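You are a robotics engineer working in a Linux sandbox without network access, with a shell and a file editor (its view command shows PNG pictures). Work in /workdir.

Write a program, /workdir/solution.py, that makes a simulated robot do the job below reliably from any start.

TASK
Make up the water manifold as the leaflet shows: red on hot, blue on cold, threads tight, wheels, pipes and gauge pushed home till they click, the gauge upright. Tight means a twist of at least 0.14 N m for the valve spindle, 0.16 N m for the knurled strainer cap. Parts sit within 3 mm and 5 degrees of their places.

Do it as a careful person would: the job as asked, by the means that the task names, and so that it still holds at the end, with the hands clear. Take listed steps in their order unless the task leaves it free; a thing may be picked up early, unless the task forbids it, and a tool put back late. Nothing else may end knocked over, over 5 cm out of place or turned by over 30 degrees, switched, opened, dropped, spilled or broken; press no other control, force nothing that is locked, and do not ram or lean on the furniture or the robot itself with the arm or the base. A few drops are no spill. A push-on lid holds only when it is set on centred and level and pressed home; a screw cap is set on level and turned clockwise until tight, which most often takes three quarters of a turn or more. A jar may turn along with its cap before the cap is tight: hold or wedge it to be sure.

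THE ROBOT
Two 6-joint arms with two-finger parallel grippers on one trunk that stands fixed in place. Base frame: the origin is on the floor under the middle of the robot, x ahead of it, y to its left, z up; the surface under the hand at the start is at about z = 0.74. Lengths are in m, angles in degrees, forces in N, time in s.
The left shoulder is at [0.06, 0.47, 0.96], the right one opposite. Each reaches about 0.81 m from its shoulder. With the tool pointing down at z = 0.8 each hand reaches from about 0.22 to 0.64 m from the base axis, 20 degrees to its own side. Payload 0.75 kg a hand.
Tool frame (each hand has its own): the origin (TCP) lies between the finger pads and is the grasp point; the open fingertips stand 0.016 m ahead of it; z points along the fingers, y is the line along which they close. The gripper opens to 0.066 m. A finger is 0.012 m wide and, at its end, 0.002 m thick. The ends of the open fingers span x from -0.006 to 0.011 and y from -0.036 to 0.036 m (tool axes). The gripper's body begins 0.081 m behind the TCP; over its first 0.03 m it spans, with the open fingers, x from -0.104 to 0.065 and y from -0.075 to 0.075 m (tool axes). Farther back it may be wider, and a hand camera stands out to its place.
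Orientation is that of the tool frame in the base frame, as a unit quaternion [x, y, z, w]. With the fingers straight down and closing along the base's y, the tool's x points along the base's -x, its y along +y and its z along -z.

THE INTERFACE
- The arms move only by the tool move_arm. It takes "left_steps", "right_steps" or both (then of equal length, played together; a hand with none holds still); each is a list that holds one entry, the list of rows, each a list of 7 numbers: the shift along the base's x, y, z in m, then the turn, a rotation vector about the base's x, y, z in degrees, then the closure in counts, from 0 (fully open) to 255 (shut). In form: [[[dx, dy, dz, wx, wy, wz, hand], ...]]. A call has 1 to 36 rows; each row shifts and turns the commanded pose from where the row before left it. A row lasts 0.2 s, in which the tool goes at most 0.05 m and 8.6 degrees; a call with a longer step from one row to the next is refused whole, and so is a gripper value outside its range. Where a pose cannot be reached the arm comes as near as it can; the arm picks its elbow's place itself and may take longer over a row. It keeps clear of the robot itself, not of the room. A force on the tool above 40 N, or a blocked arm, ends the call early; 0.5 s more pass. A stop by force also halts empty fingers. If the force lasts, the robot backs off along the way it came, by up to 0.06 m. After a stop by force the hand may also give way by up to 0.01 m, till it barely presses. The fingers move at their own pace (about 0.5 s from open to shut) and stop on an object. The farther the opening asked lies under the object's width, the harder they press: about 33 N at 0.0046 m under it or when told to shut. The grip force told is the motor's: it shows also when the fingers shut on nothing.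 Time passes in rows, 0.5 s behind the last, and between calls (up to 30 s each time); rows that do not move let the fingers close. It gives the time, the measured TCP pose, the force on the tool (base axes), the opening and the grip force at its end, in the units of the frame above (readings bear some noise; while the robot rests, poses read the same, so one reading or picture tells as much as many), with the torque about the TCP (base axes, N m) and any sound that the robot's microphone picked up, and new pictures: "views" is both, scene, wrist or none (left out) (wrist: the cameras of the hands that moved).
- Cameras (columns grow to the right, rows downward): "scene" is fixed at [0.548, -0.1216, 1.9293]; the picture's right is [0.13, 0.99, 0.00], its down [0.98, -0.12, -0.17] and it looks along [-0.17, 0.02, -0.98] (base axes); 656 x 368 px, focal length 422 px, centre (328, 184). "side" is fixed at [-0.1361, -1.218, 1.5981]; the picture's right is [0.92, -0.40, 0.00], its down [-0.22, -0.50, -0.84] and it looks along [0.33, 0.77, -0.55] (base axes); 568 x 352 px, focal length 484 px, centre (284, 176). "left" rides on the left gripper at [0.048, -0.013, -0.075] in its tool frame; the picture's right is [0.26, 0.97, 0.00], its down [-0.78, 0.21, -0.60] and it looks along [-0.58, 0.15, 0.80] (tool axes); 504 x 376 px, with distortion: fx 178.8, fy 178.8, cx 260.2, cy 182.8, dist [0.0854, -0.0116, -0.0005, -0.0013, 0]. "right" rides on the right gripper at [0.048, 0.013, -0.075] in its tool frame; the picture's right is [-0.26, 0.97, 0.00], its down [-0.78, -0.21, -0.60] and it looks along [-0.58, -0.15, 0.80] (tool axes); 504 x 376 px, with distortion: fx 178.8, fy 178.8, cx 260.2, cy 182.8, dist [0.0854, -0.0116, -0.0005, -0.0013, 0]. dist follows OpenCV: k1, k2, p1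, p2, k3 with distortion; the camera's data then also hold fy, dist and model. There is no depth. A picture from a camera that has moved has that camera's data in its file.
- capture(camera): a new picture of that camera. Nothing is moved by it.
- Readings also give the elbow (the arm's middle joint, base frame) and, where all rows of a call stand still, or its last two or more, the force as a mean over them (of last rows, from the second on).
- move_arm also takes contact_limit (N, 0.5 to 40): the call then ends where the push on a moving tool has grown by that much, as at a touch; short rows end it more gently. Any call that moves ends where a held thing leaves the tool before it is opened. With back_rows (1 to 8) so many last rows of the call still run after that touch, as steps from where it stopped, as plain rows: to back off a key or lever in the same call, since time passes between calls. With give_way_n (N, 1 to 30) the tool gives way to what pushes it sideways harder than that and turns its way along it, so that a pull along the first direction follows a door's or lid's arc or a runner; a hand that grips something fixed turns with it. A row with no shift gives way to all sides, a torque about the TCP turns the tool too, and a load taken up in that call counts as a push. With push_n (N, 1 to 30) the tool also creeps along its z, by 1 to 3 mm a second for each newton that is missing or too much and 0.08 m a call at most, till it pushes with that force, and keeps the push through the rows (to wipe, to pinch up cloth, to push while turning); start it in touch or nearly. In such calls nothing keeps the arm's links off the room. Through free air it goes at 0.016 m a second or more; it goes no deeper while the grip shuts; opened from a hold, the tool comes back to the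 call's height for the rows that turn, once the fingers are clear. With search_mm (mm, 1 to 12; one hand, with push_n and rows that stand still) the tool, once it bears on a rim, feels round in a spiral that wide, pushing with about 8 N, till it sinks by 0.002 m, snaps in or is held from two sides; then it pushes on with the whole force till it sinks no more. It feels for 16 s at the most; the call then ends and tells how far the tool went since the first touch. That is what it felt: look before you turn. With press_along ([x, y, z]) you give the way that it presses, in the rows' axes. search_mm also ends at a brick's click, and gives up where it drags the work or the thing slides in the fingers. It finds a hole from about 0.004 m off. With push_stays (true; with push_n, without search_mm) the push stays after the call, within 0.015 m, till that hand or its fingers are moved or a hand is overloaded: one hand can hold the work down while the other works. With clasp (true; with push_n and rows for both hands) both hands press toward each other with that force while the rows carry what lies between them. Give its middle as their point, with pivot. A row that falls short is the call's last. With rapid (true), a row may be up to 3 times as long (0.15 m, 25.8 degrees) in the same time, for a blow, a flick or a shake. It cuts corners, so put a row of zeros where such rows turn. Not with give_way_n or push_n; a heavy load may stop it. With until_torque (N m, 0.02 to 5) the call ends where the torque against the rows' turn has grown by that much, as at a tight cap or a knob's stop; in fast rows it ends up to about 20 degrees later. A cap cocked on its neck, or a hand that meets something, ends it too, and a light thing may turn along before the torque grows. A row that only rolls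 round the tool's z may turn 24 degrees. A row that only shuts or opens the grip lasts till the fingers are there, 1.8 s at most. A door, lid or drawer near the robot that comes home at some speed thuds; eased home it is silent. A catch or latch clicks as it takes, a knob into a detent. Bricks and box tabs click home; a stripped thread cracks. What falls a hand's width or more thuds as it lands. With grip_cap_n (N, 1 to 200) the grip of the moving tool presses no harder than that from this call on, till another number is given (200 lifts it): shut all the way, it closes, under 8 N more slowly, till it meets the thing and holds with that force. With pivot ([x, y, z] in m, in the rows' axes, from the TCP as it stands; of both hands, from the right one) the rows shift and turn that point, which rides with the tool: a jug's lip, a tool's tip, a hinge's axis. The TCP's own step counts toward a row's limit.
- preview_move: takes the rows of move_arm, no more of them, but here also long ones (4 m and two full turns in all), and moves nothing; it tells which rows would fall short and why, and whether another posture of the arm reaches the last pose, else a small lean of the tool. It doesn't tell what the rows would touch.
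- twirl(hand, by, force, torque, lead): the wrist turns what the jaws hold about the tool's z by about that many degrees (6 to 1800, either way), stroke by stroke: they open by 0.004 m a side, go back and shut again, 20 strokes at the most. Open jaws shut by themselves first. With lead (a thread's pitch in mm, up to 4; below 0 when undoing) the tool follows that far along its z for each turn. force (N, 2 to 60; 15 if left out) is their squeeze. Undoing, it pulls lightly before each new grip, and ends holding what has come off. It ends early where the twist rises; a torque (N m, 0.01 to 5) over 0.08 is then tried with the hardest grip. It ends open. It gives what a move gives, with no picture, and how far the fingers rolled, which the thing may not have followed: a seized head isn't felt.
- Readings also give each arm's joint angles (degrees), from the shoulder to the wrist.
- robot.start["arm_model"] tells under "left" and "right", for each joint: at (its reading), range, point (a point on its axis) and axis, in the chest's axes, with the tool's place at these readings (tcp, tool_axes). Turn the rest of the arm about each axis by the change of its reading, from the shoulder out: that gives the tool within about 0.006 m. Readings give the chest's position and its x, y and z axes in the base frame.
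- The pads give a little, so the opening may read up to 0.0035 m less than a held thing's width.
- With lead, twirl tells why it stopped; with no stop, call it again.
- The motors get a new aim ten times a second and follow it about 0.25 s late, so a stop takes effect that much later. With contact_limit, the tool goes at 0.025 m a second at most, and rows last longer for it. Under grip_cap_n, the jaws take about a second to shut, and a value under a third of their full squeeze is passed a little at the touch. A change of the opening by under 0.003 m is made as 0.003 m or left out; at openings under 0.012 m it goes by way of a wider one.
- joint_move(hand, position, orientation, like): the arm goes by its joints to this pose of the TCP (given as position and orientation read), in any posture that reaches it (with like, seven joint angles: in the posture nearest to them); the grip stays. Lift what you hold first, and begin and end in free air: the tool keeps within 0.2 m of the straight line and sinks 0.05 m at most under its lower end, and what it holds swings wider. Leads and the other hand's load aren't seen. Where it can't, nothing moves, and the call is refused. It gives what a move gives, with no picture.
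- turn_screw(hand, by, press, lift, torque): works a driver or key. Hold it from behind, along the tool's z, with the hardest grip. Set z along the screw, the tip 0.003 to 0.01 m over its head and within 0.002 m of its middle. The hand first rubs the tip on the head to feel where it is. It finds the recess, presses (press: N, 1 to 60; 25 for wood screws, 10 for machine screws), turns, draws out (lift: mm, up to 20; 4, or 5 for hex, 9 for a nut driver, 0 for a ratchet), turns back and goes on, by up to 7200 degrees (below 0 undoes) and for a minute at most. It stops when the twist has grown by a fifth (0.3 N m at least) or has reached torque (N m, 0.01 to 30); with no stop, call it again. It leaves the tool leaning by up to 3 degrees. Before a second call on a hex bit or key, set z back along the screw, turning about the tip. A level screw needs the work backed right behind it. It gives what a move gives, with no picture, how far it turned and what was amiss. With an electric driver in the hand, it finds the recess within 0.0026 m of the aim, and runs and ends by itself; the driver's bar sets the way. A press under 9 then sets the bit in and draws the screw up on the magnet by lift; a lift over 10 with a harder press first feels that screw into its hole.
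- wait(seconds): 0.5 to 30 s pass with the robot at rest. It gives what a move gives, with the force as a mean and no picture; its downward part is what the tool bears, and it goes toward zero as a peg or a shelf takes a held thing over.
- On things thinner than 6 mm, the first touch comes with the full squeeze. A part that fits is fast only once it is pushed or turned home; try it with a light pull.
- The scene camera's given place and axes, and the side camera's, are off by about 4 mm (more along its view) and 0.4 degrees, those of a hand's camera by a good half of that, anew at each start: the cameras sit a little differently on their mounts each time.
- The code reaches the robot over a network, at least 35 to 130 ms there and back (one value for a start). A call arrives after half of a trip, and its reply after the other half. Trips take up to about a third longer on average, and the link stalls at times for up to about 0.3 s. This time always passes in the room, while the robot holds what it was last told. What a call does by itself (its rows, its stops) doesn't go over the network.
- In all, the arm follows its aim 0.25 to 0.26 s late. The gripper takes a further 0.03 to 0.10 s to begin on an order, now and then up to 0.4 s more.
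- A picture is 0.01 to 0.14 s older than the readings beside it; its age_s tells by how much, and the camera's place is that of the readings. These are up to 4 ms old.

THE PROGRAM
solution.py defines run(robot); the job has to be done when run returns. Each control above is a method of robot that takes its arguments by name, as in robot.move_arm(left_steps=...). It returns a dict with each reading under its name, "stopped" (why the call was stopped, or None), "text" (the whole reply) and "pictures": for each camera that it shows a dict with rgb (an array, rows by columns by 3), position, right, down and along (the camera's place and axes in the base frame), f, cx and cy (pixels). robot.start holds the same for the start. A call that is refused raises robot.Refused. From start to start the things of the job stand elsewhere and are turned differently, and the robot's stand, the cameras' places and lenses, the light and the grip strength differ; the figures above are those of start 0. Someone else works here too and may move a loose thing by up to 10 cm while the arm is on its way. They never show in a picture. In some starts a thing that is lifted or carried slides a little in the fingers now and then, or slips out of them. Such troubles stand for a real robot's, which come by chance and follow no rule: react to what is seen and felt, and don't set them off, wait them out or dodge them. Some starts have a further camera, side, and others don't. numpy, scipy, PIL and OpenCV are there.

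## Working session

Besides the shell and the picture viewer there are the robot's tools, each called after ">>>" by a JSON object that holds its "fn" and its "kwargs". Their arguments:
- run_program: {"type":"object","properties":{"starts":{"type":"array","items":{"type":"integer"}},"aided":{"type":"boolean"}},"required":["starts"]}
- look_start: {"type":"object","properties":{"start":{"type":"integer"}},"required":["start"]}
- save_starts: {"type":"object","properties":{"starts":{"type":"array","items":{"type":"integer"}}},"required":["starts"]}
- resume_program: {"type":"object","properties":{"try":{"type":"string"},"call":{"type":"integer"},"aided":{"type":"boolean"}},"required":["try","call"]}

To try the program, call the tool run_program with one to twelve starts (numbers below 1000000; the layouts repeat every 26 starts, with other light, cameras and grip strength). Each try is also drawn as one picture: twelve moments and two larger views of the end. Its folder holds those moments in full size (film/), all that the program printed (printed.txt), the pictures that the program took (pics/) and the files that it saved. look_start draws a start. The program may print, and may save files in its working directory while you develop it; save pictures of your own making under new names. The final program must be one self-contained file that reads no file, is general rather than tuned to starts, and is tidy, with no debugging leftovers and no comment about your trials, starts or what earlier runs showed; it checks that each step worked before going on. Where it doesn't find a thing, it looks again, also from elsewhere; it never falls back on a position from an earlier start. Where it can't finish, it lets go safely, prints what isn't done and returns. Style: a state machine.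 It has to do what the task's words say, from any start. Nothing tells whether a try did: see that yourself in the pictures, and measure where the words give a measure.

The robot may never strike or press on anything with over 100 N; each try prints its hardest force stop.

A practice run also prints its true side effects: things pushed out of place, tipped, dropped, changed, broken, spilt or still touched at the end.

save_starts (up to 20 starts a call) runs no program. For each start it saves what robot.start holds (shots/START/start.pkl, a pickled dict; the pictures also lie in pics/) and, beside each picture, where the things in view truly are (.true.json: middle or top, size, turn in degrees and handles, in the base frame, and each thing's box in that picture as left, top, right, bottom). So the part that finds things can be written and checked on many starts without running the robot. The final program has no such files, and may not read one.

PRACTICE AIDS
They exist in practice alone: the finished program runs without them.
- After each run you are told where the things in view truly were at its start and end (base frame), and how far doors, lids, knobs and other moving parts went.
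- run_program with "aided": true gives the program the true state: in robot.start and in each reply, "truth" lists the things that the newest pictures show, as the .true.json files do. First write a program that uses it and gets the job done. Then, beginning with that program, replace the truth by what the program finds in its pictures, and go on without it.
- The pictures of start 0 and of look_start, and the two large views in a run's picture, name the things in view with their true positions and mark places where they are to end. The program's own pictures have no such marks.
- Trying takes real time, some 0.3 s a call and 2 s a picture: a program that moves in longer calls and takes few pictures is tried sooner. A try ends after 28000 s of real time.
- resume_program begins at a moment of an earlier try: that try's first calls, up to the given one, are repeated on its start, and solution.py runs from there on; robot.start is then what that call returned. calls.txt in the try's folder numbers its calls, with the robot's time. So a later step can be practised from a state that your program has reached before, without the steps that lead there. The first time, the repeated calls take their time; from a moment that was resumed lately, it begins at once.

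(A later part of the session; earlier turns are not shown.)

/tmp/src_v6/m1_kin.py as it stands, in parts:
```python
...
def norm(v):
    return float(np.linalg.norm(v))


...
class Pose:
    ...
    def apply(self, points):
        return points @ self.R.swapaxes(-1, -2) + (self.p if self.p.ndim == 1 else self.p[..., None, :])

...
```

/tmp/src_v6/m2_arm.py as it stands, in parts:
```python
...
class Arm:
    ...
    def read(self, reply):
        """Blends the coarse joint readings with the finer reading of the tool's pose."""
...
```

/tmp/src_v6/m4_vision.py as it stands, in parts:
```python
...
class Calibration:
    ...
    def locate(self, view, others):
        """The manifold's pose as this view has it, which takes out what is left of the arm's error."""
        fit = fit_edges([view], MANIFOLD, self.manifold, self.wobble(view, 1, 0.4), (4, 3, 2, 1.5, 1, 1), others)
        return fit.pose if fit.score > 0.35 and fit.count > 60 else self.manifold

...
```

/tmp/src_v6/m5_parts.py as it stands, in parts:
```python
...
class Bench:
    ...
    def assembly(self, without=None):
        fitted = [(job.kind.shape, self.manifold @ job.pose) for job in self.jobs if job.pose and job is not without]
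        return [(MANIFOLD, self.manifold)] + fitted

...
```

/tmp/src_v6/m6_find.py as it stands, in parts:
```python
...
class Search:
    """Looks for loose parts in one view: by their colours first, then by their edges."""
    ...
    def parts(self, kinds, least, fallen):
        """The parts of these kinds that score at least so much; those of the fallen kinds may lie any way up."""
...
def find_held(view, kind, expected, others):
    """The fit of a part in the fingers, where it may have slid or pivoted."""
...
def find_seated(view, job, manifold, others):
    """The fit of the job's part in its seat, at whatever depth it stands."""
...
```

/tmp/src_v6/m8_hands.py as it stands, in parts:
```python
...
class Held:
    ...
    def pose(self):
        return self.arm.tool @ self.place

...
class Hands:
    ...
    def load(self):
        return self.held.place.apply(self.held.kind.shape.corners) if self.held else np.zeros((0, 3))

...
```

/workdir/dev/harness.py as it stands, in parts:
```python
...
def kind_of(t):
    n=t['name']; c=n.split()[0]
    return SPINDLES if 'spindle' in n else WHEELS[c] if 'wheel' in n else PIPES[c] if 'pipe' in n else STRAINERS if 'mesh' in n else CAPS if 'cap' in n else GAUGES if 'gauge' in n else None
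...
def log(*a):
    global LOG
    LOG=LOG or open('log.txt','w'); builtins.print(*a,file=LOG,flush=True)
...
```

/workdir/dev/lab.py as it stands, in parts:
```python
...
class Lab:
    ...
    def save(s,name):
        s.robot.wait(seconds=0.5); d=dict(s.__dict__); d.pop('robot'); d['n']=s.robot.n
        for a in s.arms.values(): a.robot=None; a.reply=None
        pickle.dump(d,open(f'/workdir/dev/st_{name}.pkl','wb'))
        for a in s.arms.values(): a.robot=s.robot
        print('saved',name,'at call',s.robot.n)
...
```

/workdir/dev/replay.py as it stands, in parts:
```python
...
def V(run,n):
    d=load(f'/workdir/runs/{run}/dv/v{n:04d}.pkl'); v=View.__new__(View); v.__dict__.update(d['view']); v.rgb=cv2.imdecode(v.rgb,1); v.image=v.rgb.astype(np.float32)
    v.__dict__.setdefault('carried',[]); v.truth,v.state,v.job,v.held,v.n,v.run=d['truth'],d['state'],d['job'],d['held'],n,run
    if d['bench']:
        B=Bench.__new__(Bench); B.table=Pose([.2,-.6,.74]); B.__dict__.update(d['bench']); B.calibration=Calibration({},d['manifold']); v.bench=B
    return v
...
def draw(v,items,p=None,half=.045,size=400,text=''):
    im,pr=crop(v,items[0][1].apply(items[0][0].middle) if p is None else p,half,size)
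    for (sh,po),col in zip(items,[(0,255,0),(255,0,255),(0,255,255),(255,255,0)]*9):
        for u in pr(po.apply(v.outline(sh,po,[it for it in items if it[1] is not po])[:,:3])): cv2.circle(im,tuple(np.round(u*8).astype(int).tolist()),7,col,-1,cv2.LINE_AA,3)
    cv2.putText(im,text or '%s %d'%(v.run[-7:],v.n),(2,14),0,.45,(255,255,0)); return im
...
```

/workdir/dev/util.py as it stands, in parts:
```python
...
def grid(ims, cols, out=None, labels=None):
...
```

```bash
cd /workdir; awk '/^\[552 /,/^\[854 /' runs/036_start97/log.txt | grep -v "locate\|parts\|scout" | cut -c1-170 | head -150
```

```text
[552 t810 real822 cpu58] choose spindle 1
  fetch spindle left 3.9 q[-41  45  83 -54  70 123] direct [-216. -232.   13.] tilt90 w25 skew0 lean50
[552 t810 real823 cpu59] close_in spindle 1
[557 t819 real830 cpu59] pick spindle 1
  seize 561 open 26.5 [ 0.3 -0.6  0.9] err [ 0.9 -1.9 -1.1] tilt 90 yaw 135
  held 563 0.62 134 [-0.3  1.  -0.8] [-1.7 -0.5  0. ] err [ 1.4 -0.6 -0.6] tilt 90 yaw 135
[563 t823 real834 cpu60] insert spindle 1
  held 567 0.68 135 [ 0.7 -0.6 -1.3] [ 1.5 -0.2 -0.3] err [ 2.8 -4.3  3.5] tilt 1 yaw -29
  in seat [-1.   0.6 30. ] tilt 0.6
  held 569 0.59 145 [ 0.7  0.1 -0.7] [ 0.5 -0.1  0.1] err [ 3.1 -4.1  3.7] tilt 1 yaw -29
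  in seat [ 0.7  0.2 12. ] tilt 0.7
  held 571 0.69 132 [-0.  -0.2  0.3] [-0.7  0.1  0.2] err [ 2.4 -3.8  3.5] tilt 0 yaw -29
  in seat [-1.9 -0.3  3.6] tilt 0.7
  sink 578 3.5 F2:40.6/2 F2:66.0/7 F2:66.0/9 F5:66.1/13 F8:66.1/18 F11:66.1/20
  held 579 0.58 145 [-0.2 -0.4 -1. ] [ 0.7 -0.4  0.2] err [ 2.9 -3.9  4. ] tilt 0 yaw -30
  in seat [ 1.4  0.3 -2.8] tilt 0.8
  held 581 0.60 134 [-0.1  0.8  0.4] [-1.6  0.5  0.5] err [ 2.9 -3.8  4. ] tilt 0 yaw -30
  in seat [-0.1  0.5  4.4] tilt 0.5
  sink 587 2.8 F2:65.5/5 F5:65.5/8 F8:65.4/16 F11:65.4/19
  held 588 0.61 132 [-0.4 -0.2 -0.2] [ 0.7 -0.3 -1.1] err [ 2.8 -3.8  3.7] tilt 0 yaw -29
  in seat [ 0.8  0.4 -3.2] tilt 0.1
  sink 593 4.3 F8:65.9/12 F11:65.8/18 F14:65.9/21 F17:66.8/30 F20:66.9/31
  held 594 0.60 131 [ 0.5  0.1 -1. ] [ 0.2 -0.2 -0.4] err [ 2.8 -3.5  3.7] tilt 0 yaw -28
  in seat [ 1.   0.5 -3. ] tilt 0.4
  held 596 0.61 129 [0.3 0.3 0.2] [-0.3  0.4 -0.4] err [ 2.5 -3.6  3.9] tilt 0 yaw -28
  in seat [-0.3  0.9  4.2] tilt 0.4
  sink 603 3.1 F2:66.5/5 F2:66.5/6 F5:66.5/12 F8:66.6/17 F11:66.6/17
  held 604 0.58 124 [0.1 0.2 0.2] [-0.6  0.5 -0.5] err [ 2.6 -3.9  3.5] tilt 0 yaw -28
  in seat [ 0.2  0.2 -3.4] tilt 0.9
  sink 609 4.1 F8:66.3/6 F11:66.2/21 F14:66.2/24 F17:66.3/29 F20:66.9/33
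  held 610 0.56 111 [0.6 0.4 0.1] [-1.1  1.2 -0.7] err [ 2.7 -3.9  3. ] tilt 0 yaw -28
  in seat [-0.1  0.1 -3.7] tilt 1.6
  held 612 0.59 111 [ 0.4  0.1 -0.2] [ 0.1 -0.1 -0.1] err [ 2.  -4.2  2.8] tilt 0 yaw -29
  in seat [-1.6  0.1  4.3] tilt 1.9
  sink 619 3.5 F2:66.2/1 F2:67.5/4 F5:67.6/16 F8:67.6/17 F11:67.6/23
  held 620 0.60 103 [-0.6  0.  -0.7] [-0.5  0.9 -0.7] err [ 2.6 -3.9  3.2] tilt 0 yaw -29
  in seat [-0.1  0.1 -3.5] tilt 1.3
  sink 625 3.8 F8:67.8/5 F11:67.8/16 F14:67.9/20 F17:67.9/27 F20:68.0/32
  held 626 0.59 104 [ 0.2  0.  -0.4] [-0.3  0.2  0. ] err [ 2.5 -3.8  3.3] tilt 0 yaw -29
  in seat [ 0.3  0.4 -3.6] tilt 0.2
  held 628 0.62 107 [ 0.3  0.2 -0.2] [-0.1  0.5  0.3] err [ 2.5 -4.4  3.5] tilt 0 yaw -29
  in seat [-0.4 -0.1  4.8] tilt 0.3
  sink 634 3.1 F2:67.8/6 F5:67.7/11 F8:67.8/16 F11:67.8/19
  held 635 0.53 93 [-0.8  0.2 -0.1] [-0.8  0.5 -0.1] err [ 2.3 -4.   3.3] tilt 0 yaw -30
  in seat [ 0.1  0.2 -3.3] tilt 0.8
  sink 640 3.3 F8:67.5/5 F11:67.4/18 F14:67.5/21 F17:67.7/34 F20:67.7/35
  held 641 0.53 93 [-0.1 -0.1 -0.2] [-0.7  0.2  0.1] err [ 2.6 -3.9  3.4] tilt 0 yaw -30
  in seat [ 0.1  0.3 -3.5] tilt 0.7
  held 643 0.56 93 [0.1 0.1 0.1] [ 0.1  0.1 -0. ] err [ 1.9 -4.6  2.9] tilt 0 yaw -30
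  in seat [-1.1 -0.3  4.2] tilt 1.0
  sink 649 2.6 F2:66.7/5 F5:66.7/10 F8:66.7/14 F11:66.7/19
  held 650 0.59 92 [-0.8  0.2 -0.2] [-2.4  0.4  1.9] err [ 2.2 -3.8  3.8] tilt 0 yaw -34
  in seat [ 0.1  0.3 -3.1] tilt 0.6
  sink 655 3.5 F8:67.6/4 F11:67.7/18 F14:67.8/21 F17:67.8/25 F20:67.8/30
  held 656 0.58 90 [-0.1  0.2 -0.5] [-2.4  1.   2.2] err [ 2.3 -4.   3.7] tilt 0 yaw -37
  in seat [ 0.   0.1 -3.1] tilt 0.9
  held 658 0.59 91 [-0.3  0.1 -0. ] [-0.8  0.3  1.6] err [ 1.7 -4.1  3.6] tilt 0 yaw -38
  in seat [-0.1  0.1 -3. ] tilt 1.0
  sink 664 3.2 F2:67.3/9 F5:67.3/17 F8:67.3/18 F11:67.3/23
  held 665 0.63 91 [-0.1  0.1  0.1] [-1.4  0.8  1.3] err [ 2.3 -4.2  3.3] tilt 0 yaw -39
  in seat [-0.1 -0.1 -3.3] tilt 1.1
  sink 670 3.2 F8:67.3/6 F11:67.2/21 F14:67.2/22 F17:67.3/28 F20:67.4/33
  held 671 0.59 89 [-0.9  0.  -0.7] [-2.2  0.8  2.7] err [ 2.4 -4.1  3.5] tilt 0 yaw -45
  in seat [ 0.1 -0.1 -3.4] tilt 0.7
  held 673 0.57 87 [-0.5  0.3 -0.3] [-1.2  0.4  2.6] err [ 1.6 -4.2  3.6] tilt 0 yaw -47
  in seat [-0.1 -0.2 -3.4] tilt 0.8
  sink 679 3.6 F2:67.1/4 F5:67.1/15 F8:67.1/16 F11:67.2/23
  held 680 0.62 86 [ 0.1 -0.1 -0.1] [-1.5  0.2  1.8] err [ 2.2 -4.1  3.6] tilt 0 yaw -47
  in seat [ 0.1 -0.  -3.4] tilt 0.6
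  sink 685 3.4 F8:67.3/6 F11:67.3/22 F14:67.3/23 F17:67.3/27 F20:67.3/31
  held 686 0.63 86 [-0.4  0.1  0.1] [-1.   0.5  0.9] err [ 2.3 -3.9  3.3] tilt 0 yaw -48
  in seat [ 0.  -0.1 -3.6] tilt 0.6
  held 688 0.61 86 [-0.2  0.   0.1] [-0.4  0.2  1.2] err [ 1.6 -4.2  3.2] tilt 0 yaw -48
  in seat [-0.1 -0.  -3.5] tilt 0.7
  sink 694 3.6 F2:66.8/6 F5:66.8/11 F8:66.9/13 F11:66.8/14
  held 695 0.59 86 [ 0.1  0.  -0. ] [-1.   0.5  0.6] err [ 1.9 -4.2  3.3] tilt 0 yaw -49
  in seat [-0.2 -0.1 -3.7] tilt 0.7
  sink 700 3.7 F8:66.8/2 F11:66.8/20 F14:66.8/21 F17:66.8/23 F20:66.8/29
  held 701 0.61 87 [-0.  0. -0.] [-0.7  0.4  0.3] err [ 2.  -4.1  3.3] tilt 0 yaw -49
  in seat [-0.2 -0.1 -3.7] tilt 0.8
  held 703 0.60 87 [-0.2  0.1  0.1] [-0.   0.1  0.7] err [ 1.4 -4.2  3.2] tilt 0 yaw -49
  in seat [-0.3 -0.1 -3.7] tilt 0.8
  sink 709 3.7 F2:66.9/5 F5:66.9/8 F8:67.0/1 F11:66.9/17
  held 710 0.61 86 [ 0.  -0.  -0.1] [-1.1  0.4  0.4] err [ 1.8 -4.2  3.2] tilt 0 yaw -49
  in seat [-0.3 -0.2 -3.7] tilt 0.9
  sink 715 3.7 F8:67.2/4 F11:67.1/18 F14:67.0/23 F17:67.1/25 F20:67.1/32
  held 716 0.61 86 [0.  0.1 0.1] [-0.4  0.2 -0.1] err [ 1.8 -4.1  3.2] tilt 0 yaw -49
  in seat [-0.2 -0.1 -3.7] tilt 0.7
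  held 718 0.60 86 [-0.  -0.1  0. ] [-0.   0.2  0.7] err [ 1.3 -4.5  3.3] tilt 0 yaw -49
  in seat [-0.5 -0.2 -3.7] tilt 1.0
  sink 724 3.9 F2:66.5/7 F5:66.6/14 F8:66.6/17 F11:66.6/19
  held 725 0.60 86 [-0.1  0.2 -0. ] [-0.5  0.2  0.1] err [ 1.8 -4.3  3.2] tilt 0 yaw -49
  in seat [-0.3 -0.1 -3.7] tilt 0.9
  sink 730 3.6 F8:66.8/3 F11:66.8/16 F14:66.9/21 F17:66.9/29 F20:66.9/29
  held 731 0.64 86 [-0.1  0.1  0.2] [-0.6  0.3  0.1] err [ 2.  -4.3  3. ] tilt 0 yaw -49
  in seat [-0.3 -0.1 -3.8] tilt 0.8
  held 733 0.60 86 [-0.1  0.3 -0.1] [0.3 0.1 0.4] err [ 1.  -4.4  3.3] tilt 0 yaw -49
  in seat [-0.5 -0.1 -3.7] tilt 0.8
  sink 739 4.1 F2:66.3/11 F5:66.3/13 F8:66.3/17 F11:66.3/20
  held 740 0.64 86 [-0.1 -0.2 -0.1] [-0.6  0.   0.2] err [ 1.9 -4.3  3. ] tilt 0 yaw -49
  in seat [-0.3 -0.1 -3.8] tilt 0.9
  sink 745 3.8 F8:66.8/3 F11:66.7/17 F14:66.8/25 F17:66.8/24 F20:66.9/33
  held 746 0.63 86 [-0.1 -0.2  0.1] [-0.4  0.2 -0.1] err [ 2.1 -4.2  2.9] tilt 0 yaw -49
  in seat [-0.3 -0.2 -3.8] tilt 0.7
  held 748 0.66 87 [0.2 0.2 0. ] [0.  0.1 0.5] err [ 1.2 -4.4  3.2] tilt 0 yaw -49
  in seat [-0.3 -0.2 -3.6] tilt 0.7
  sink 754 3.5 F2:66.2/3 F5:66.3/6 F8:66.3/11 F11:66.3/17
  held 755 0.68 86 [-0.2  0.  -0.1] [-0.6 -0.   0. ] err [ 1.6 -4.2  3.4] tilt 0 yaw -49
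  in seat [-0.2 -0.2 -3.7] tilt 0.4
  sink 760 3.8 F8:66.5/2 F11:66.5/18 F14:66.6/21 F17:66.6/28 F20:66.6/34
  held 761 0.69 87 [0.2 0.2 0.1] [-0.2  0.1  0. ] err [ 1.7 -4.1  3.2] tilt 0 yaw -48
  in seat [-0.2 -0.2 -3.6] tilt 0.3
>> insert: the spindle 1 does not go in
[762 t996 real1042 cpu69] recover spindle 1
[763 t998 real1043 cpu69] insert spindle 1
  ! 764 joint_move stopped (left hand): the force on the tool passed its limit at 46 N (the readings are from after the stop); the commanded pose is now the measured one 
>> insert: the left arm stopped (left hand): the force on the tool passed its limit at 46 N (the readings are from after the stop); the commanded pose is now the measured
[764 t999 real1044 cpu69] recover spindle 1
[765 t1000 real1046 cpu69] lay spindle 1
  fetch laying left 118.4 q[-50  28 102 -38  38 -25] tip (-70,) tilt90
  ! 766 joint_move stopped (left hand): the force on the tool passed its limit at 40 N (the readings are from after the stop); the commanded pose is now the measured one 
>> lay: the left arm stopped (left hand): the force on the tool passed its limit at 40 N (the readings are from after the stop); the commanded pose is now the measured on
[766 t1002 real1047 cpu69] recover spindle 1
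[767 t1003 real1048 cpu69] lay spindle 1
  fetch laying left 118.4 q[-50  28 102 -38  38 -25] tip (-70,) tilt90
  ! 768 joint_move stopped (left hand): the force on the tool passed its limit at 40 N (the readings are from after the stop); the commanded pose is now the measured one 
>> lay: the left arm stopped (left hand): the force on the tool passed its limit at 40 N (the readings are from after the stop); the commanded pose is now the measured on
[768 t1004 real1050 cpu69] recover spindle 1
[769 t1005 real1051 cpu69] lay spindle 1
  fetch laying left 118.4 q[-50  28 102 -38  38 -25] tip (-70,) tilt90
  ! 770 joint_move stopped (left hand): the force on the tool passed its limit at 40 N (the readings are from after the stop); the commanded pose is now the measured one 
>> lay: the left arm stopped (left hand): the force on the tool passed its limit at 40 N (the readings are from after the stop); the commanded pose is now the measured on
[770 t1006 real1053 cpu70] recover spindle 1
[773 t1010 real1055 cpu70] survey spindle 1
```

```bash
cd /workdir; grep "seated" runs/036_start97/log.txt | head -4; cat > dev/t.py <<'E'
from replay import *
import collections
HOME={'spindle':(.828,12.0),'wheel':(.849,12.3),'cap':(.843,14.1),'gauge':(.827,13.4),'pipe':None,'strainer':(.817,39.6)}
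T=collections.defaultdict(list)
for f in sorted(glob.glob('/workdir/runs/03[1-6]*/log.txt')+glob.glob('/workdir/runs/029*/log.txt')):
    run=f.split('/')[-2]; L=open(f).read().split('\n'); job=None; k=0
    for i,l in enumerate(L):
        m=re.match(r'\[\d+ .*\] (\w+) (.*)',l)
        if m: job=[k for k in 'spindle wheel cap strainer gauge pipe'.split() if k in m.group(2)][:1]; st=m.group(1); k=0
        if l.startswith('  sink') and st=='insert' and L[i+1].startswith('  held') and i+3<len(L) and 'in seat' in L[i+3]:
            k+=1
            if k>3 or (job==['pipe'] and run<'036'): continue
            n=int(L[i+1].split()[1]); est=-float(re.search(r'\[(.*?)\]',L[i+3]).group(1).split()[2])
            d=load(f'/workdir/runs/{run}/dv/v{n:04d}.pkl'); kind,pose=d['held']; mid=pose.apply(kind.shape.middle)
            t=min((t for t in d['truth'] if kind_of(t) is kind),key=lambda t:norm(t['centre']-mid),default=None)
            if not t or norm(t['centre']-mid)>.02: continue
            if job==['pipe']: true=17.2-((.484 if d['manifold'].p[0]>.54 else .434)-t['centre'][0])*1000
            else: true=HOME[job[0]][1]-(t['centre'][2]-HOME[job[0]][0])*1000
            T[job[0]].append((round(true),est,run,n))
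for k,v in T.items():
    print(k)
    for d in sorted(set(x[0] for x in v)):
        e=np.array([x[1] for x in v if x[0]==d]); print('  true',d,'n',len(e),'est min/med/max',e.min(),np.median(e),e.max())
E
cd dev; python t.py
```

```text
  seated 263 0.71 158 [  0.1   0.1 -12.1] err [-0.  -3.8  0.6] tilt 0 yaw 74
  seated 370 0.70 175 [  0.1   0.1 -12.1] err [ 0.7 -3.6  0.7] tilt 0 yaw 89
  seated 528 0.69 175 [ -0.    0.3 -12. ] err [ 0.8 -3.3  0.9] tilt 0 yaw 32
  seated 1293 0.82 120 [ -0.1   0.2 -12.4] err [-0.3 -3.7  0.4] tilt 0 yaw 89
spindle
  true 4 n 1 est min/med/max 3.4 3.4 3.4
  true 5 n 2 est min/med/max 5.0 5.1 5.2
  true 6 n 128 est min/med/max 2.8 6.55 8.2
wheel
  true -2 n 2 est min/med/max -1.9 -1.75 -1.6
  true -1 n 1 est min/med/max -1.3 -1.3 -1.3
  true 9 n 3 est min/med/max 9.5 10.0 10.4
  true 10 n 87 est min/med/max 9.5 10.6 12.5
  true 11 n 24 est min/med/max 10.0 10.8 11.6
  true 12 n 1 est min/med/max 11.8 11.8 11.8
strainer
  true 30 n 2 est min/med/max 30.6 30.8 31.0
  true 31 n 4 est min/med/max 30.6 31.1 31.6
  true 32 n 8 est min/med/max 30.6 31.6 32.7
  true 33 n 6 est min/med/max 31.8 32.8 33.7
  true 34 n 4 est min/med/max 33.1 33.6 34.8
  true 35 n 4 est min/med/max 34.1 34.5 35.4
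  true 36 n 2 est min/med/max 34.9 35.75 36.6
  true 38 n 2 est min/med/max 36.6 36.95 37.3
  true 39 n 1 est min/med/max 38.0 38.0 38.0
cap
  true 9 n 32 est min/med/max 7.9 9.8 11.0
  true 14 n 1 est min/med/max 13.5 13.5 13.5
gauge
  true 10 n 2 est min/med/max 9.8 9.95 10.1
  true 11 n 13 est min/med/max 10.9 11.5 12.6
  true 12 n 16 est min/med/max 9.9 11.649999999999999 12.6
pipe
  true 14 n 2 est min/med/max 14.9 15.350000000000001 15.8
  true 15 n 26 est min/med/max 15.6 16.15 16.8
  true 16 n 20 est min/med/max 15.8 16.25 17.2
```

```bash
cd /workdir; for s in 84 85 94 98; do echo "== $s"; python dev/lg.py 036_start$s | grep -B1 -A2 ">>[a-t]\|force" | cut -c1-600; done
```

```text
== 84
 [828 choose] blue pipe none shove left 69.9 [30. 0.] to [-157. 102. 11.] shove right 70.2 [29. 8.] to [-157. 102. 11.] strainer right 0.4 direct [-191. -560. 48.] tilt0 w22 skew0 lean15 [828 close_in] [832 pick] h.75 [838 insert] h.79 h.80 h.79[-1.1 1. 4.3] sink31.2(F8/4) h.81[-0.8 0.3 -31.7] [855 let_go] [858 inspect] seated 0.81 [ -0. -0.1 -39.2] OK
 [862 choose] blue pipe none shove left 69.9 [30. 0.] to [-157. 102. 11.] shove right 70.2 [29. 8.] to [-157. 102. 11.] cap right 0.4 direct [-128. -579. 33.] tilt0 w38 skew0 lean15 [862 close_in] [866 pick] h.91 [874 insert] h.88 h.85 h.86[-1.4 -0.7 3. ] !884 move_arm stopped in row 2 (right hand): the force on the tool passed its limit at 40 N (the readings are from after the stop); the commanded p >>insert: the right arm stopped in row 2 (right hand): the force on the tool passed its limit at 40 N (the readings are from afte
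 [884 recover] [885 insert] h.88 h.87 h.86[-0.9 -0.8 3.2] sink9.7(F11/23) h.86[0.1 -0. -10.3] [900 let_go] [903 screw] right 0.1 (0, 180)----- T(37.7/0.39/2.5) T(39.0/0.31/5.8) [969 inspect] seated 0.83 [ 0.1 0. -13.6] OK
 [974 choose] blue pipe none shove left 69.9 [30. 0.] to [-157. 102. 11.] shove right 70.2 [29. 8.] to [-157. 102. 11.] dial 19.0/20 gauge right 0.3 direct [-185. -291. 23.] tilt0 w49 skew0 lean15 [978 close_in] [981 pick] h.71 [987 insert] h.71 h.68 h.68[0.2 0.1 3.4] sink12.1(F2/3) h.71[0. 0.7 -12. ] [1000 push] snap sink14.0(F14/23) [1004 let_go] [1007 inspect] seated 0.84 [ 0.2 -0. -13.9] dial -90.2/-90 OK
== 85
 [706 choose] blue wheel left 1.1 direct [-81. 297. 12.] tilt0 w36 skew0 lean40 [706 close_in] [712 pick] h.89 [724 insert] h.77 h.81 h.81[-0.8 -1.5 1.8] sink10.1(F8/8) h.73[-1.3 1.1 -9.9] [738 push] snap sink13.7(F14/24) [742 let_go] [745 inspect] seated 0.86 [ -0.4 0.2 -12.2] OK
 [748 choose] nothing none >>choose: no blue wheel can be taken
 [748 survey]..
 [752 choose] red wheel left 0.9 direct [100. 86. 12.] tilt0 w36 skew0 lean35 [752 close_in] [758 pick] h.83 [764 insert] h.86 h.80 h.81[0.7 0.9 3.8] sink10.1(F8/11) h.82[-1.3 1.6 -9.8] [777 push] snap sink12.0(F11/19) [780 let_go] [783 inspect] seated 0.84 [ -0.5 -0.1 -12.1] OK
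== 94
 [560 choose] spindle right 7.5 lay [ 42. -685. 12.] tilt90 w25 skew0 lean0 [560 close_in] [565 pick] h.78 [573 lay] laying right 4.4 tip (0,) tilt90 h.80..
 [586 choose] spindle left 3.9 direct [-116. -182. 12.] tilt90 w25 skew0 lean40 [586 close_in] >>close_in: the spindle is not where it was
 [590 choose] spindle left 4.9 direct [-127. -207. 12.] tilt90 w25 skew0 lean40 [590 close_in] >>close_in: the spindle is not where it was
 [593 survey]...
 [601 choose] spindle right 11.1 lay [-142. -244. 12.] tilt90 w7 skew-0 lean10 [601 close_in] [605 pick] >>pick: the fingers did not close on the spindle as they should
 [609 recover]
 [612 survey]...
== 98
 [371 choose] spindle right 4.6 direct [-226. -33. 12.] tilt90 w25 skew-0 lean35 [371 close_in] [375 pick] h.81 [381 insert] h.78 h.77 h.76[-0.6 -0. 2.2] sink6.7(F11/19) h.72[-0.5 -0.5 -6.8] [397 let_go] [400 screw] right 2.9 (25, 60)----------------- T(26.1/0.19/1.2) T(24.1/0.39/1.8) [515 inspect] seated 0.71 [ -0. 0.2 -11.8] OK
 [520 choose] spindle right 8.7 lay [-270. -498. 12.] tilt90 w25 skew0 lean0 [520 close_in] >>close_in: the spindle is not where it was
 [523 choose] spindle right 9.1 lay [-268. -535. 12.] tilt90 w25 skew-0 lean0 [523 close_in] [526 pick] h.76 [534 lay] laying right 4.4 tip (0,) tilt90 h.74..
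 [549 choose] spindle right 4.3 direct [-129. -113. 12.] tilt90 w25 skew0 lean40 [549 close_in] [553 pick] h.76 [561 insert] h.74 h.76 h.70[1. -1.6 4.6] sink7.5(F11/20) h.70[-0.3 -0.1 -6.6] [576 let_go] [579 screw] right 2.4 (20, 120)-------- T(23.5/0.32/1.2) T(26.7/0.12/1.0) [653 inspect] seated 0.75 [ -0.3 0. -11.9] OK
```

```bash
cd /workdir; awk '/^\[573 /,/^\[660 /' runs/036_start94/log.txt | grep -v "locate" | cut -c1-200 | head -60; awk '/^\[874 /,/^\[885 /' runs/036_start84/log.txt | cut -c1-200;  awk '/^\[1007 /,/^\[1030 /' runs/036_start84/log.txt | cut -c1-200; cat > dev/t.py <<'E'
from replay import *
ims=[]
for run,ns in (('036_start94',(586,590,593,598,601,605,606)),('036_start97',(263,370,563,569,579))):
    for n in ns:
        try: v=V(run,n)
        except Exception as e: continue
        if not v.tool: continue
        if v.held:
            f=find_held(v,*v.held,v.bench.assembly()); ims.append(draw(v,[(SPINDLE,f.pose)],half=.033,size=400))
        elif v.state=='inspect':
            M=v.bench.calibration.locate(v,v.bench.assembly()[1:]); f=find_seated(v,v.job,M,[(MANIFOLD,M)]); ims.append(draw(v,[(SPINDLE,f.pose),(MANIFOLD,M)],half=.033,size=400))
        else:
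            r=Search(v,v.bench).parts([SPINDLES],.25,())
            print(n,[(p.middle*1000,round(p.score,2),p.sure) for p in r],[(t['centre'],t['yaw'],t['tilt']) for t in v.truth if 'spindle' in t['name'] and t['centre'][2]<.8])
            if r: ims.append(draw(v,[(SPINDLE,p.pose) for p in r],half=.06,size=400))
grid(ims,4).save('/workdir/v/a.png')
E
cd dev; python t.py
```

```text
[573 t865 real862 cpu54] lay spindle 1
  fetch laying right 4.4 q[ 52  51  53   0  77 142] tip (0,) tilt90
  held 576 0.80 200 [-0.  -0.7  0.7] [ 0.4 -0.2  0. ] err [-0.2  5.3 -0.2] tilt 91 yaw 180
  parts 576 pi*0.81 ga*0.59
[583 t876 real874 cpu55] scout spindle 1
  parts 586 sp*0.69 ga0.68 pi0.39 wh0.27
[586 t881 real879 cpu56] scout spindle 1
[586 t881 real879 cpu56] choose spindle 1
  fetch spindle left 3.9 q[-45  40  87 -53  34 -95] direct [-116. -182.   12.] tilt90 w25 skew0 lean40
[586 t881 real880 cpu57] close_in spindle 1
  parts 590 sp*0.62? ga0.50 pi0.39 wh0.32
>> close_in: the spindle is not where it was
[590 t889 real886 cpu58] choose spindle 1
  fetch spindle left 4.9 q[-48  42  83 -50  34  79] direct [-127. -207.   12.] tilt90 w25 skew0 lean40
[590 t889 real887 cpu59] close_in spindle 1
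  parts 593 ga*0.76 pi0.41? pi0.37 pi0.34? pi0.28? sp0.33? st0.29? st0.25?
>> close_in: the spindle is not where it was
[593 t894 real893 cpu60] survey spindle 1
  parts 595 pi0.73 pi0.68 pi0.66 pi0.65 st0.73 wh0.72 wh0.71 wh0.69 wh0.68 ca0.66 ga0.63 sp0.54 st0.51? ga0.26?
[595 t898 real897 cpu62] scout spindle 1
  parts 597 ga*0.86 sp*0.57 pi0.27 ca0.30? st0.26?
[597 t902 real901 cpu63] scout spindle 1
  parts 601 ga*0.71
[601 t907 real906 cpu63] scout spindle 1
[601 t907 real906 cpu63] choose spindle 1
  fetch spindle right 11.1 q[ 56  45  64  -8  77 -33] lay [-142. -244.   12.] tilt90 w7 skew-0 lean10
[601 t907 real907 cpu65] close_in spindle 1
  parts 604 ga*0.80 sp*0.74 pi0.37
[605 t914 real913 cpu65] pick spindle 1
>> pick: the fingers did not close on the spindle as they should
[609 t917 real916 cpu65] recover spindle 1
[612 t920 real918 cpu65] survey spindle 1
  parts 614 pi0.74 pi0.69 pi0.65 pi0.65 st0.73 wh0.72 wh0.71 wh0.70 ca0.68 wh0.68 ga0.64 sp0.56 st0.50? ga0.24?
[614 t922 real923 cpu67] scout spindle 1
  parts 617 ga*0.86 sp*0.56 pi0.30 ca0.30? st0.29?
[617 t928 real928 cpu68] scout spindle 1
  parts 621 ga*0.71
[621 t933 real932 cpu69] scout spindle 1
[621 t933 real932 cpu69] choose spindle 1
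  fetch spindle left 9.3 q[ -52   44   78  -46   32 -109] direct [-143. -244.   12.] tilt90 w25 skew0 lean40
[621 t933 real934 cpu70] close_in spindle 1
  parts 625 ga*0.77 sp*0.67 pi0.40
[626 t943 real941 cpu71] pick spindle 1
  seize 630 open 26.4 [ 0.6 -0.9  1.2] err [-0.2  5.3  0.1] tilt 90 yaw -179
  held 632 0.79 183 [ 0.1 -0.4 -0.2] [0.3 0.  0.7] err [0.5 5.7 0.8] tilt 90 yaw -179
[632 t947 real946 cpu71] insert spindle 1
  refused joint_move it found no way there; nothing moved
  held 637 0.74 168 [ 2.7 -0.6  0.2] [-1.1 -0.8 -0.5] err [-2.7  7.   0.9] tilt 1 yaw -14
  in seat [-1.1  2.1 28. ] tilt 0.6
  held 639 0.76 163 [ 0.1 -0.2 -0.3] [ 0.2  0.7 -0.1] err [-2.3  6.4  0.8] tilt 1 yaw -14
  in seat [ 0.4  0.2 11.8] tilt 0.5
  held 641 0.77 162 [ 0.2 -0.  -0. ] [-0.2  0.1 -0.1] err [-2.4  7.1  1.1] tilt 1 yaw -14
  in seat [0.3 0.7 5.1] tilt 0.3
  sink 649 7.0 F2:42.3/4 F2:57.9/2 F2:60.3/3 F2:61.4/5 F5:61.5/10 F8:61.6/12 F11:61.8/19
  held 650 0.78 132 [-0.1  0.2 -0.1] [-1.4 -0.4 -0.4] err [-2.1  7.3  0.1] tilt 0 yaw -13
  in seat [ 0.4  0.8 -6.3] tilt 0.9
[650 t965 real969 cpu72] let_go spindle 1
[653 t968 real972 cpu72] screw spindle 1
  strokes left 0.5 q[-34  47  58   0  75 -44] (0, 180)
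  stroke 673 180 False 26.5/0.03/2.4 26.5/0.03/2.2 26.5/0.11/1.8 26.4/0.09/2.1 26.2/0.05/2.2 26.2/0.01/2.2 26.1/0.05/2.1 26.1/0.05/2.2 26.1/0.06/2.3 26.1/0.05/2.6 26.1/0.02/2.5 26.0/0.07/2.4
[874 t1322 real1425 cpu220] insert strainer cap
  held 877 0.88 93 [-0.3 -0.1  0.3] [-0.  -0.1  0. ] err [-1.3  0.3  0.5] tilt 0 yaw -60
  locate 877 [ 0.1  0.4 -0.1]
  in seat [ 0.6 -1.7 29.3] tilt 0.0
  held 879 0.85 96 [0.4 0.1 0.3] [-0.1  0.2  0. ] err [-0.7  0.7  1. ] tilt 0 yaw -61
  locate 879 [-0.4  0.2  0.2]
  in seat [-0.3 -0.7  8.1] tilt 0.2
  held 881 0.86 98 [-0.2  0.2 -0.2] [ 0. -0. -0.] err [-0.8  1.1  1.7] tilt 0 yaw -60
  locate 881 [-0.5  0.5  0.1]
  in seat [-1.4 -0.7  3. ] tilt 0.2
  ! 884 move_arm stopped in row 2 (right hand): the force on the tool passed its limit at 40 N (the readings are from after the stop); the commanded pose is now the measured one stopped in row 2 (righ
>> insert: the right arm stopped in row 2 (right hand): the force on the tool passed its limit at 40 N (the readings are from after the stop); the commanded pose is now the measured one
[884 t1330 real1436 cpu220] recover strainer cap
[885 t1332 real1439 cpu220] insert strainer cap
[1007 t1535 real1658 cpu258] inspect gauge
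  locate 1010 [-0.  -0.4  1. ]
  seated 1010 0.84 198 [  0.2  -0.  -13.9] err [-0.2  0.1  0.7] tilt 0 yaw -90
  dial 1010 -90.2 err [-0.2  0.1  0.7] tilt 0 yaw -90
>> gauge: done
[1010 t1537 real1660 cpu259] choose gauge
  fetch blue pipe none
  fetch shove left 69.9 q[-23  15 128 -62  67 -41] [30.  0.] to [-157.  102.   11.]
  fetch shove right 70.2 q[63 48 69 77 28 97] [29.  8.] to [-157.  102.   11.]
  fetch red pipe left 1.4 q[-30   3 135   0  42 -30] direct [-179.  228.   13.] tilt89 w20 skew0 lean1
[1010 t1537 real1695 cpu293] close_in red pipe 2
  parts 1014 pi*0.86 pi*0.74 pi*0.68 pi*0.54
[1015 t1575 real1717 cpu294] pick red pipe 2
  seize 1021 open 19.5 [-0.4  0.6  0.6] err [ 0.1  1.  -0.6] tilt 90 yaw -90
  held 1023 0.88 102 [-0.7 -0.2 -1.1] [-0.  -0.7  1. ] err [ 0.3  0.7 -0.6] tilt 90 yaw -91
[1023 t1580 real1723 cpu294] insert red pipe 2
  held 1027 0.84 75 [-0.  -0.1  0.1] [ 0.   0.  -0.3] err [ 1.2  1.4 -0.9] tilt 90 yaw -90
  locate 1027 [ 0.2  0.  -0.3]
  in seat [-0.4 -0.  31.5] tilt 0.3
  held 1029 0.86 106 [ 0.1  0.3 -0.8] [ 0.  -0.5  0.2] err [ 1.1  1.3 -0.9] tilt 90 yaw -90
  locate 1029 [0.2 0.2 0.1]
  in seat [-1.9  0.4 12.7] tilt 0.2
  held 1031 0.84 106 [ 0.2  0.1 -0.2] [ 0.  -0.  -0.1] err [ 0.9  0.9 -0.4] tilt 90 yaw -90
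  locate 1031 [0.3 0.  0.2]
  in seat [-1.5  0.3  5.9] tilt 0.1
  sink 1038 16.9 F2:83.8/7 F2:87.0/11 F2:89.9/11 F2:92.2/8 F2:94.2/14
  held 1039 0.76 78 [-0.1  0.4  0.6] [ 0.   0.4 -0.3] err [0.9 0.9 0.3] tilt 89 yaw -90
  locate 1039 [0.2 0.4 0.2]
  in seat [ -0.    0.3 -17.2] tilt 0.3
[1039 t1594 real1740 cpu295] push red pipe 2
  ! 1044 move_arm  heard: snap
  sink 1044 18.5 F5:94.2/12 F8:94.3/23 F11:94.4/15 F14:94.5/18 F17:95.2/17
[1044 t1599 real1745 cpu295] let_go red pipe 2
[1047 t1602 real1747 cpu295] inspect red pipe 2
  locate 1050 [ 0.3 -0.5  0.3]
  seated 1050 0.92 95 [  0.1  -0.3 -17. ] err [0.1 0.  0.3] tilt 90 yaw -90
>> red pipe 2: done
[1050 t1606 real1751 cpu295] choose red pipe 2
  fetch blue pipe left 2.0 q[-50  17 114   0  49 -50] direct [-179.   81.   12.] tilt90 w20 skew0 lean0
[1050 t1606 real1751 cpu295] close_in blue pipe 3
  parts 1053 pi*0.85 pi*0.59 pi*0.51
[1054 t1612 real1756 cpu296] pick blue pipe 3
  seize 1060 open 19.5 [ 0.7 -0.9  0.2] err [ 0.5  1.8 -1.1] tilt 90 yaw -90
  held 1062 0.88 105 [-1.   0.2 -0.7] [ 0.  -0.3 -0.2] err [ 0.8  1.4 -1.6] tilt 90 yaw -90
[1062 t1617 real1761 cpu296] insert blue pipe 3
  held 1066 0.87 105 [ 0.1  0.1 -0.2] [-0.  -0.1  0. ] err [ 1.4  1.  -1.7] tilt 90 yaw -90
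  locate 1066 [ 0.1  0.4 -0.7]
  in seat [-0.8  1.  32.1] tilt 0.1
  held 1068 0.84 105 [ 0.  -0.3 -0.5] [-0.  -0.4 -0. ] err [ 2.   0.4 -1.5] tilt 90 yaw -90
  locate 1068 [ 0.3  0.3 -0.1]
  in seat [-2.3  0.8 12.6] tilt 0.3
  held 1070 0.81 105 [ 0.2  0.  -0.4] [ 0. -0. -0.] err [ 0.9  0.8 -1.2] tilt 90 yaw -90
  locate 1070 [ 0.5  0.3 -0. ]
  in seat [-2.   1.3  6. ] tilt 0.3
  sink 1076 16.8 F2:84.7/11 F2:88.7/11 F2:92.1/12 F2:94.6/13
  held 1077 0.78 81 [-0.2  0.   0. ] [-0.   0.1  0.1] err [ 2.   1.  -0.9] tilt 90 yaw -90
  locate 1077 [ 1.2 -0.1 -0.2]
  in seat [ -0.6   0.2 -16.4] tilt 0.4
[1077 t1630 real1777 cpu297] push blue pipe 3
  ! 1082 move_arm  heard: snap
  sink 1082 17.9 F5:95.3/19 F8:95.3/4 F11:95.3/-0 F14:95.4/4 F17:96.6/11
[1082 t1635 real1782 cpu297] let_go blue pipe 3
[1085 t1638 real1785 cpu297] inspect blue pipe 3
  locate 1088 [0.4 0.1 0.2]
  seated 1088 0.90 95 [  0.   -0.3 -17.4] err [0.2 0.3 0.1] tilt 90 yaw -90
>> blue pipe 3: done
[1088 t1641 real1788 cpu297] choose blue pipe 3
  fetch red pipe left 1.5 q[-44  12 123  -1  46 -44] direct [-178.  134.   13.] tilt89 w20 skew0 lean1
[1088 t1641 real1788 cpu297] close_in red pipe 1
  parts 1091 pi*0.84 pi*0.73
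[1092 t1647 real1793 cpu298] pick red pipe 1
  seize 1096 open 19.5 [ 2.1 -1.6 -0.2] err [ 0.3  1.3 -0.9] tilt 90 yaw -90
  held 1098 0.87 106 [-1.3 -0.1 -0.5] [-0.  -0.4 -0.4] err [ 0.5  1.5 -0.6] tilt 90 yaw -89
[1098 t1651 real1797 cpu298] insert red pipe 1
  held 1100 0.87 89 [-0.1 -0.5 -0. ] [-0.  -0.1 -0.1] err [ 1.   1.6 -1.3] tilt 91 yaw -90
  locate 1100 [ 0.  -0.1  0.3]
  in seat [-0.4  0.2 30.8] tilt 0.2
  held 1102 0.84 106 [ 0.1  0.3 -0.8] [-0.  -0.3  0.1] err [ 1.   1.1 -0.4] tilt 90 yaw -90
  locate 1102 [0.  0.  0.5]
  in seat [-0.5  0.5 11.8] tilt 0.4
  held 1104 0.81 106 [-0.1 -0.1 -0.2] [-0. -0.  0.] err [ 0.8  1.4 -0.8] tilt 90 yaw -90
  locate 1104 [ 0.1 -0.1  0.5]
  in seat [-1.4 -0.1  5.1] tilt 0.2
  sink 1110 16.8 F2:85.1/6 F2:88.3/9 F2:91.9/9 F2:95.1/10
  held 1111 0.77 82 [ 0.2 -0.4  0.6] [-0.   0.3  0.1] err [ 0.5  0.8 -0.6] tilt 90 yaw -90
  locate 1111 [0.2 0.1 0.5]
  in seat [ -0.3   0.1 -16.6] tilt 0.3
[1111 t1661 real1811 cpu299] push red pipe 1
  ! 1115 move_arm  heard: snap
  sink 1115 17.9 F5:95.5/14 F8:95.6/14 F11:95.7/6 F14:96.5/10
[1115 t1665 real1815 cpu299] let_go red pipe 1
[1118 t1668 real1818 cpu299] inspect red pipe 1
  locate 1122 [ 0.4 -0.4  0.6]
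  seated 1122 0.85 101 [  0.2  -0.3 -17.3] err [ 0.8 -0.3  0.8] tilt 90 yaw -90
>> red pipe 1: done
[1122 t1672 real1822 cpu299] choose red pipe 1
  fetch blue pipe left 6.9 q[-40   5 133   4  39 -44] direct [-179.  181.   14.] tilt89 w20 skew0 lean4
[1122 t1672 real1822 cpu299] close_in blue pipe 4
  parts 1125 pi*0.87
[1126 t1677 real1827 cpu299] pick blue pipe 4
  seize 1130 open 19.5 [-0.1 -0.4 -0.1] err [-0.1  1.2 -0.3] tilt 90 yaw -90
  held 1132 0.87 106 [-1.1  0.3 -0.6] [-0.  -0.7 -0.1] err [ 0.1  1.  -0.3] tilt 90 yaw -90
[1132 t1681 real1832 cpu299] insert blue pipe 4
  held 1136 0.91 106 [-0.1 -0.1 -0.7] [ 0.  -0.4  0.2] err [ 2.   0.8 -1.8] tilt 90 yaw -90
  locate 1136 [ 0.1  0.1 -0.8]
  in seat [-0.5  1.3 31.3] tilt 0.4
  held 1138 0.90 107 [-0.2 -0.  -0.2] [-0.  -0.  -0.1] err [ 1.6  0.3 -1.5] tilt 90 yaw -90
  locate 1138 [ 0.2  0.5 -0.1]
  in seat [-2.7 -0.7 11.9] tilt 0.2
  held 1140 0.87 106 [ 0.2  0.  -0.1] [ 0.  -0.1  0.1] err [ 1.7  1.1 -1.3] tilt 90 yaw -90
  locate 1140 [ 0.2  0.6 -0.2]
  in seat [-2.1  1.   4.7] tilt 0.2
  sink 1145 16.2 F2:82.2/7 F2:87.6/10 F2:92.5/11
  held 1146 0.87 82 [ 0.5 -0.6  1.1] [0.  0.7 0.4] err [ 1.3  0.6 -0.3] tilt 89 yaw -91
  locate 1146 [ 0.3  0.4 -0.4]
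  in seat [ -0.1   0.1 -15.8] tilt 0.6
[1146 t1693 real1848 cpu300] push blue pipe 4
  ! 1151 move_arm  heard: snap
  sink 1151 18.3 F5:94.0/14 F5:94.0/17 F8:94.3/5 F11:94.2/1 F14:94.8/3
[1151 t1698 real1854 cpu300] let_go blue pipe 4
[1154 t1701 real1857 cpu300] inspect blue pipe 4
  locate 1157 [ 0.5 -0.1 -0.2]
  seated 1157 0.90 101 [  0.2  -0.2 -17.3] err [ 0.3  0.4 -0.3] tilt 90 yaw -90
>> blue pipe 4: done
[1157 t1704 real1860 cpu300] choose blue pipe 4
[1157 t1704 real1860 cpu300] finish 
>> undone [] calls 1158 real 1863 cpu 300
586 [(array([398.98, -21.76, 751.87]), 0.69, True)] [([0.4, -0.027, 0.752], 180.0, 90)]
590 [(array([388.4 , -46.67, 751.99]), 0.62, True)] [([0.384, -0.063, 0.752], 179.0, 90)]
593 [(array([486.87, -16.1 , 755.  ]), 0.33, False), (array([476.09,  11.55, 754.93]), 0.29, False)] [([0.373, -0.089, 0.752], 180.0, 90)]
601 [] [([0.373, -0.089, 0.752], 180.0, 90)]
606 [(array([373.  , -84.13, 752.06]), 0.72, True)] [([0.373, -0.089, 0.752], 180.0, 90)]
```

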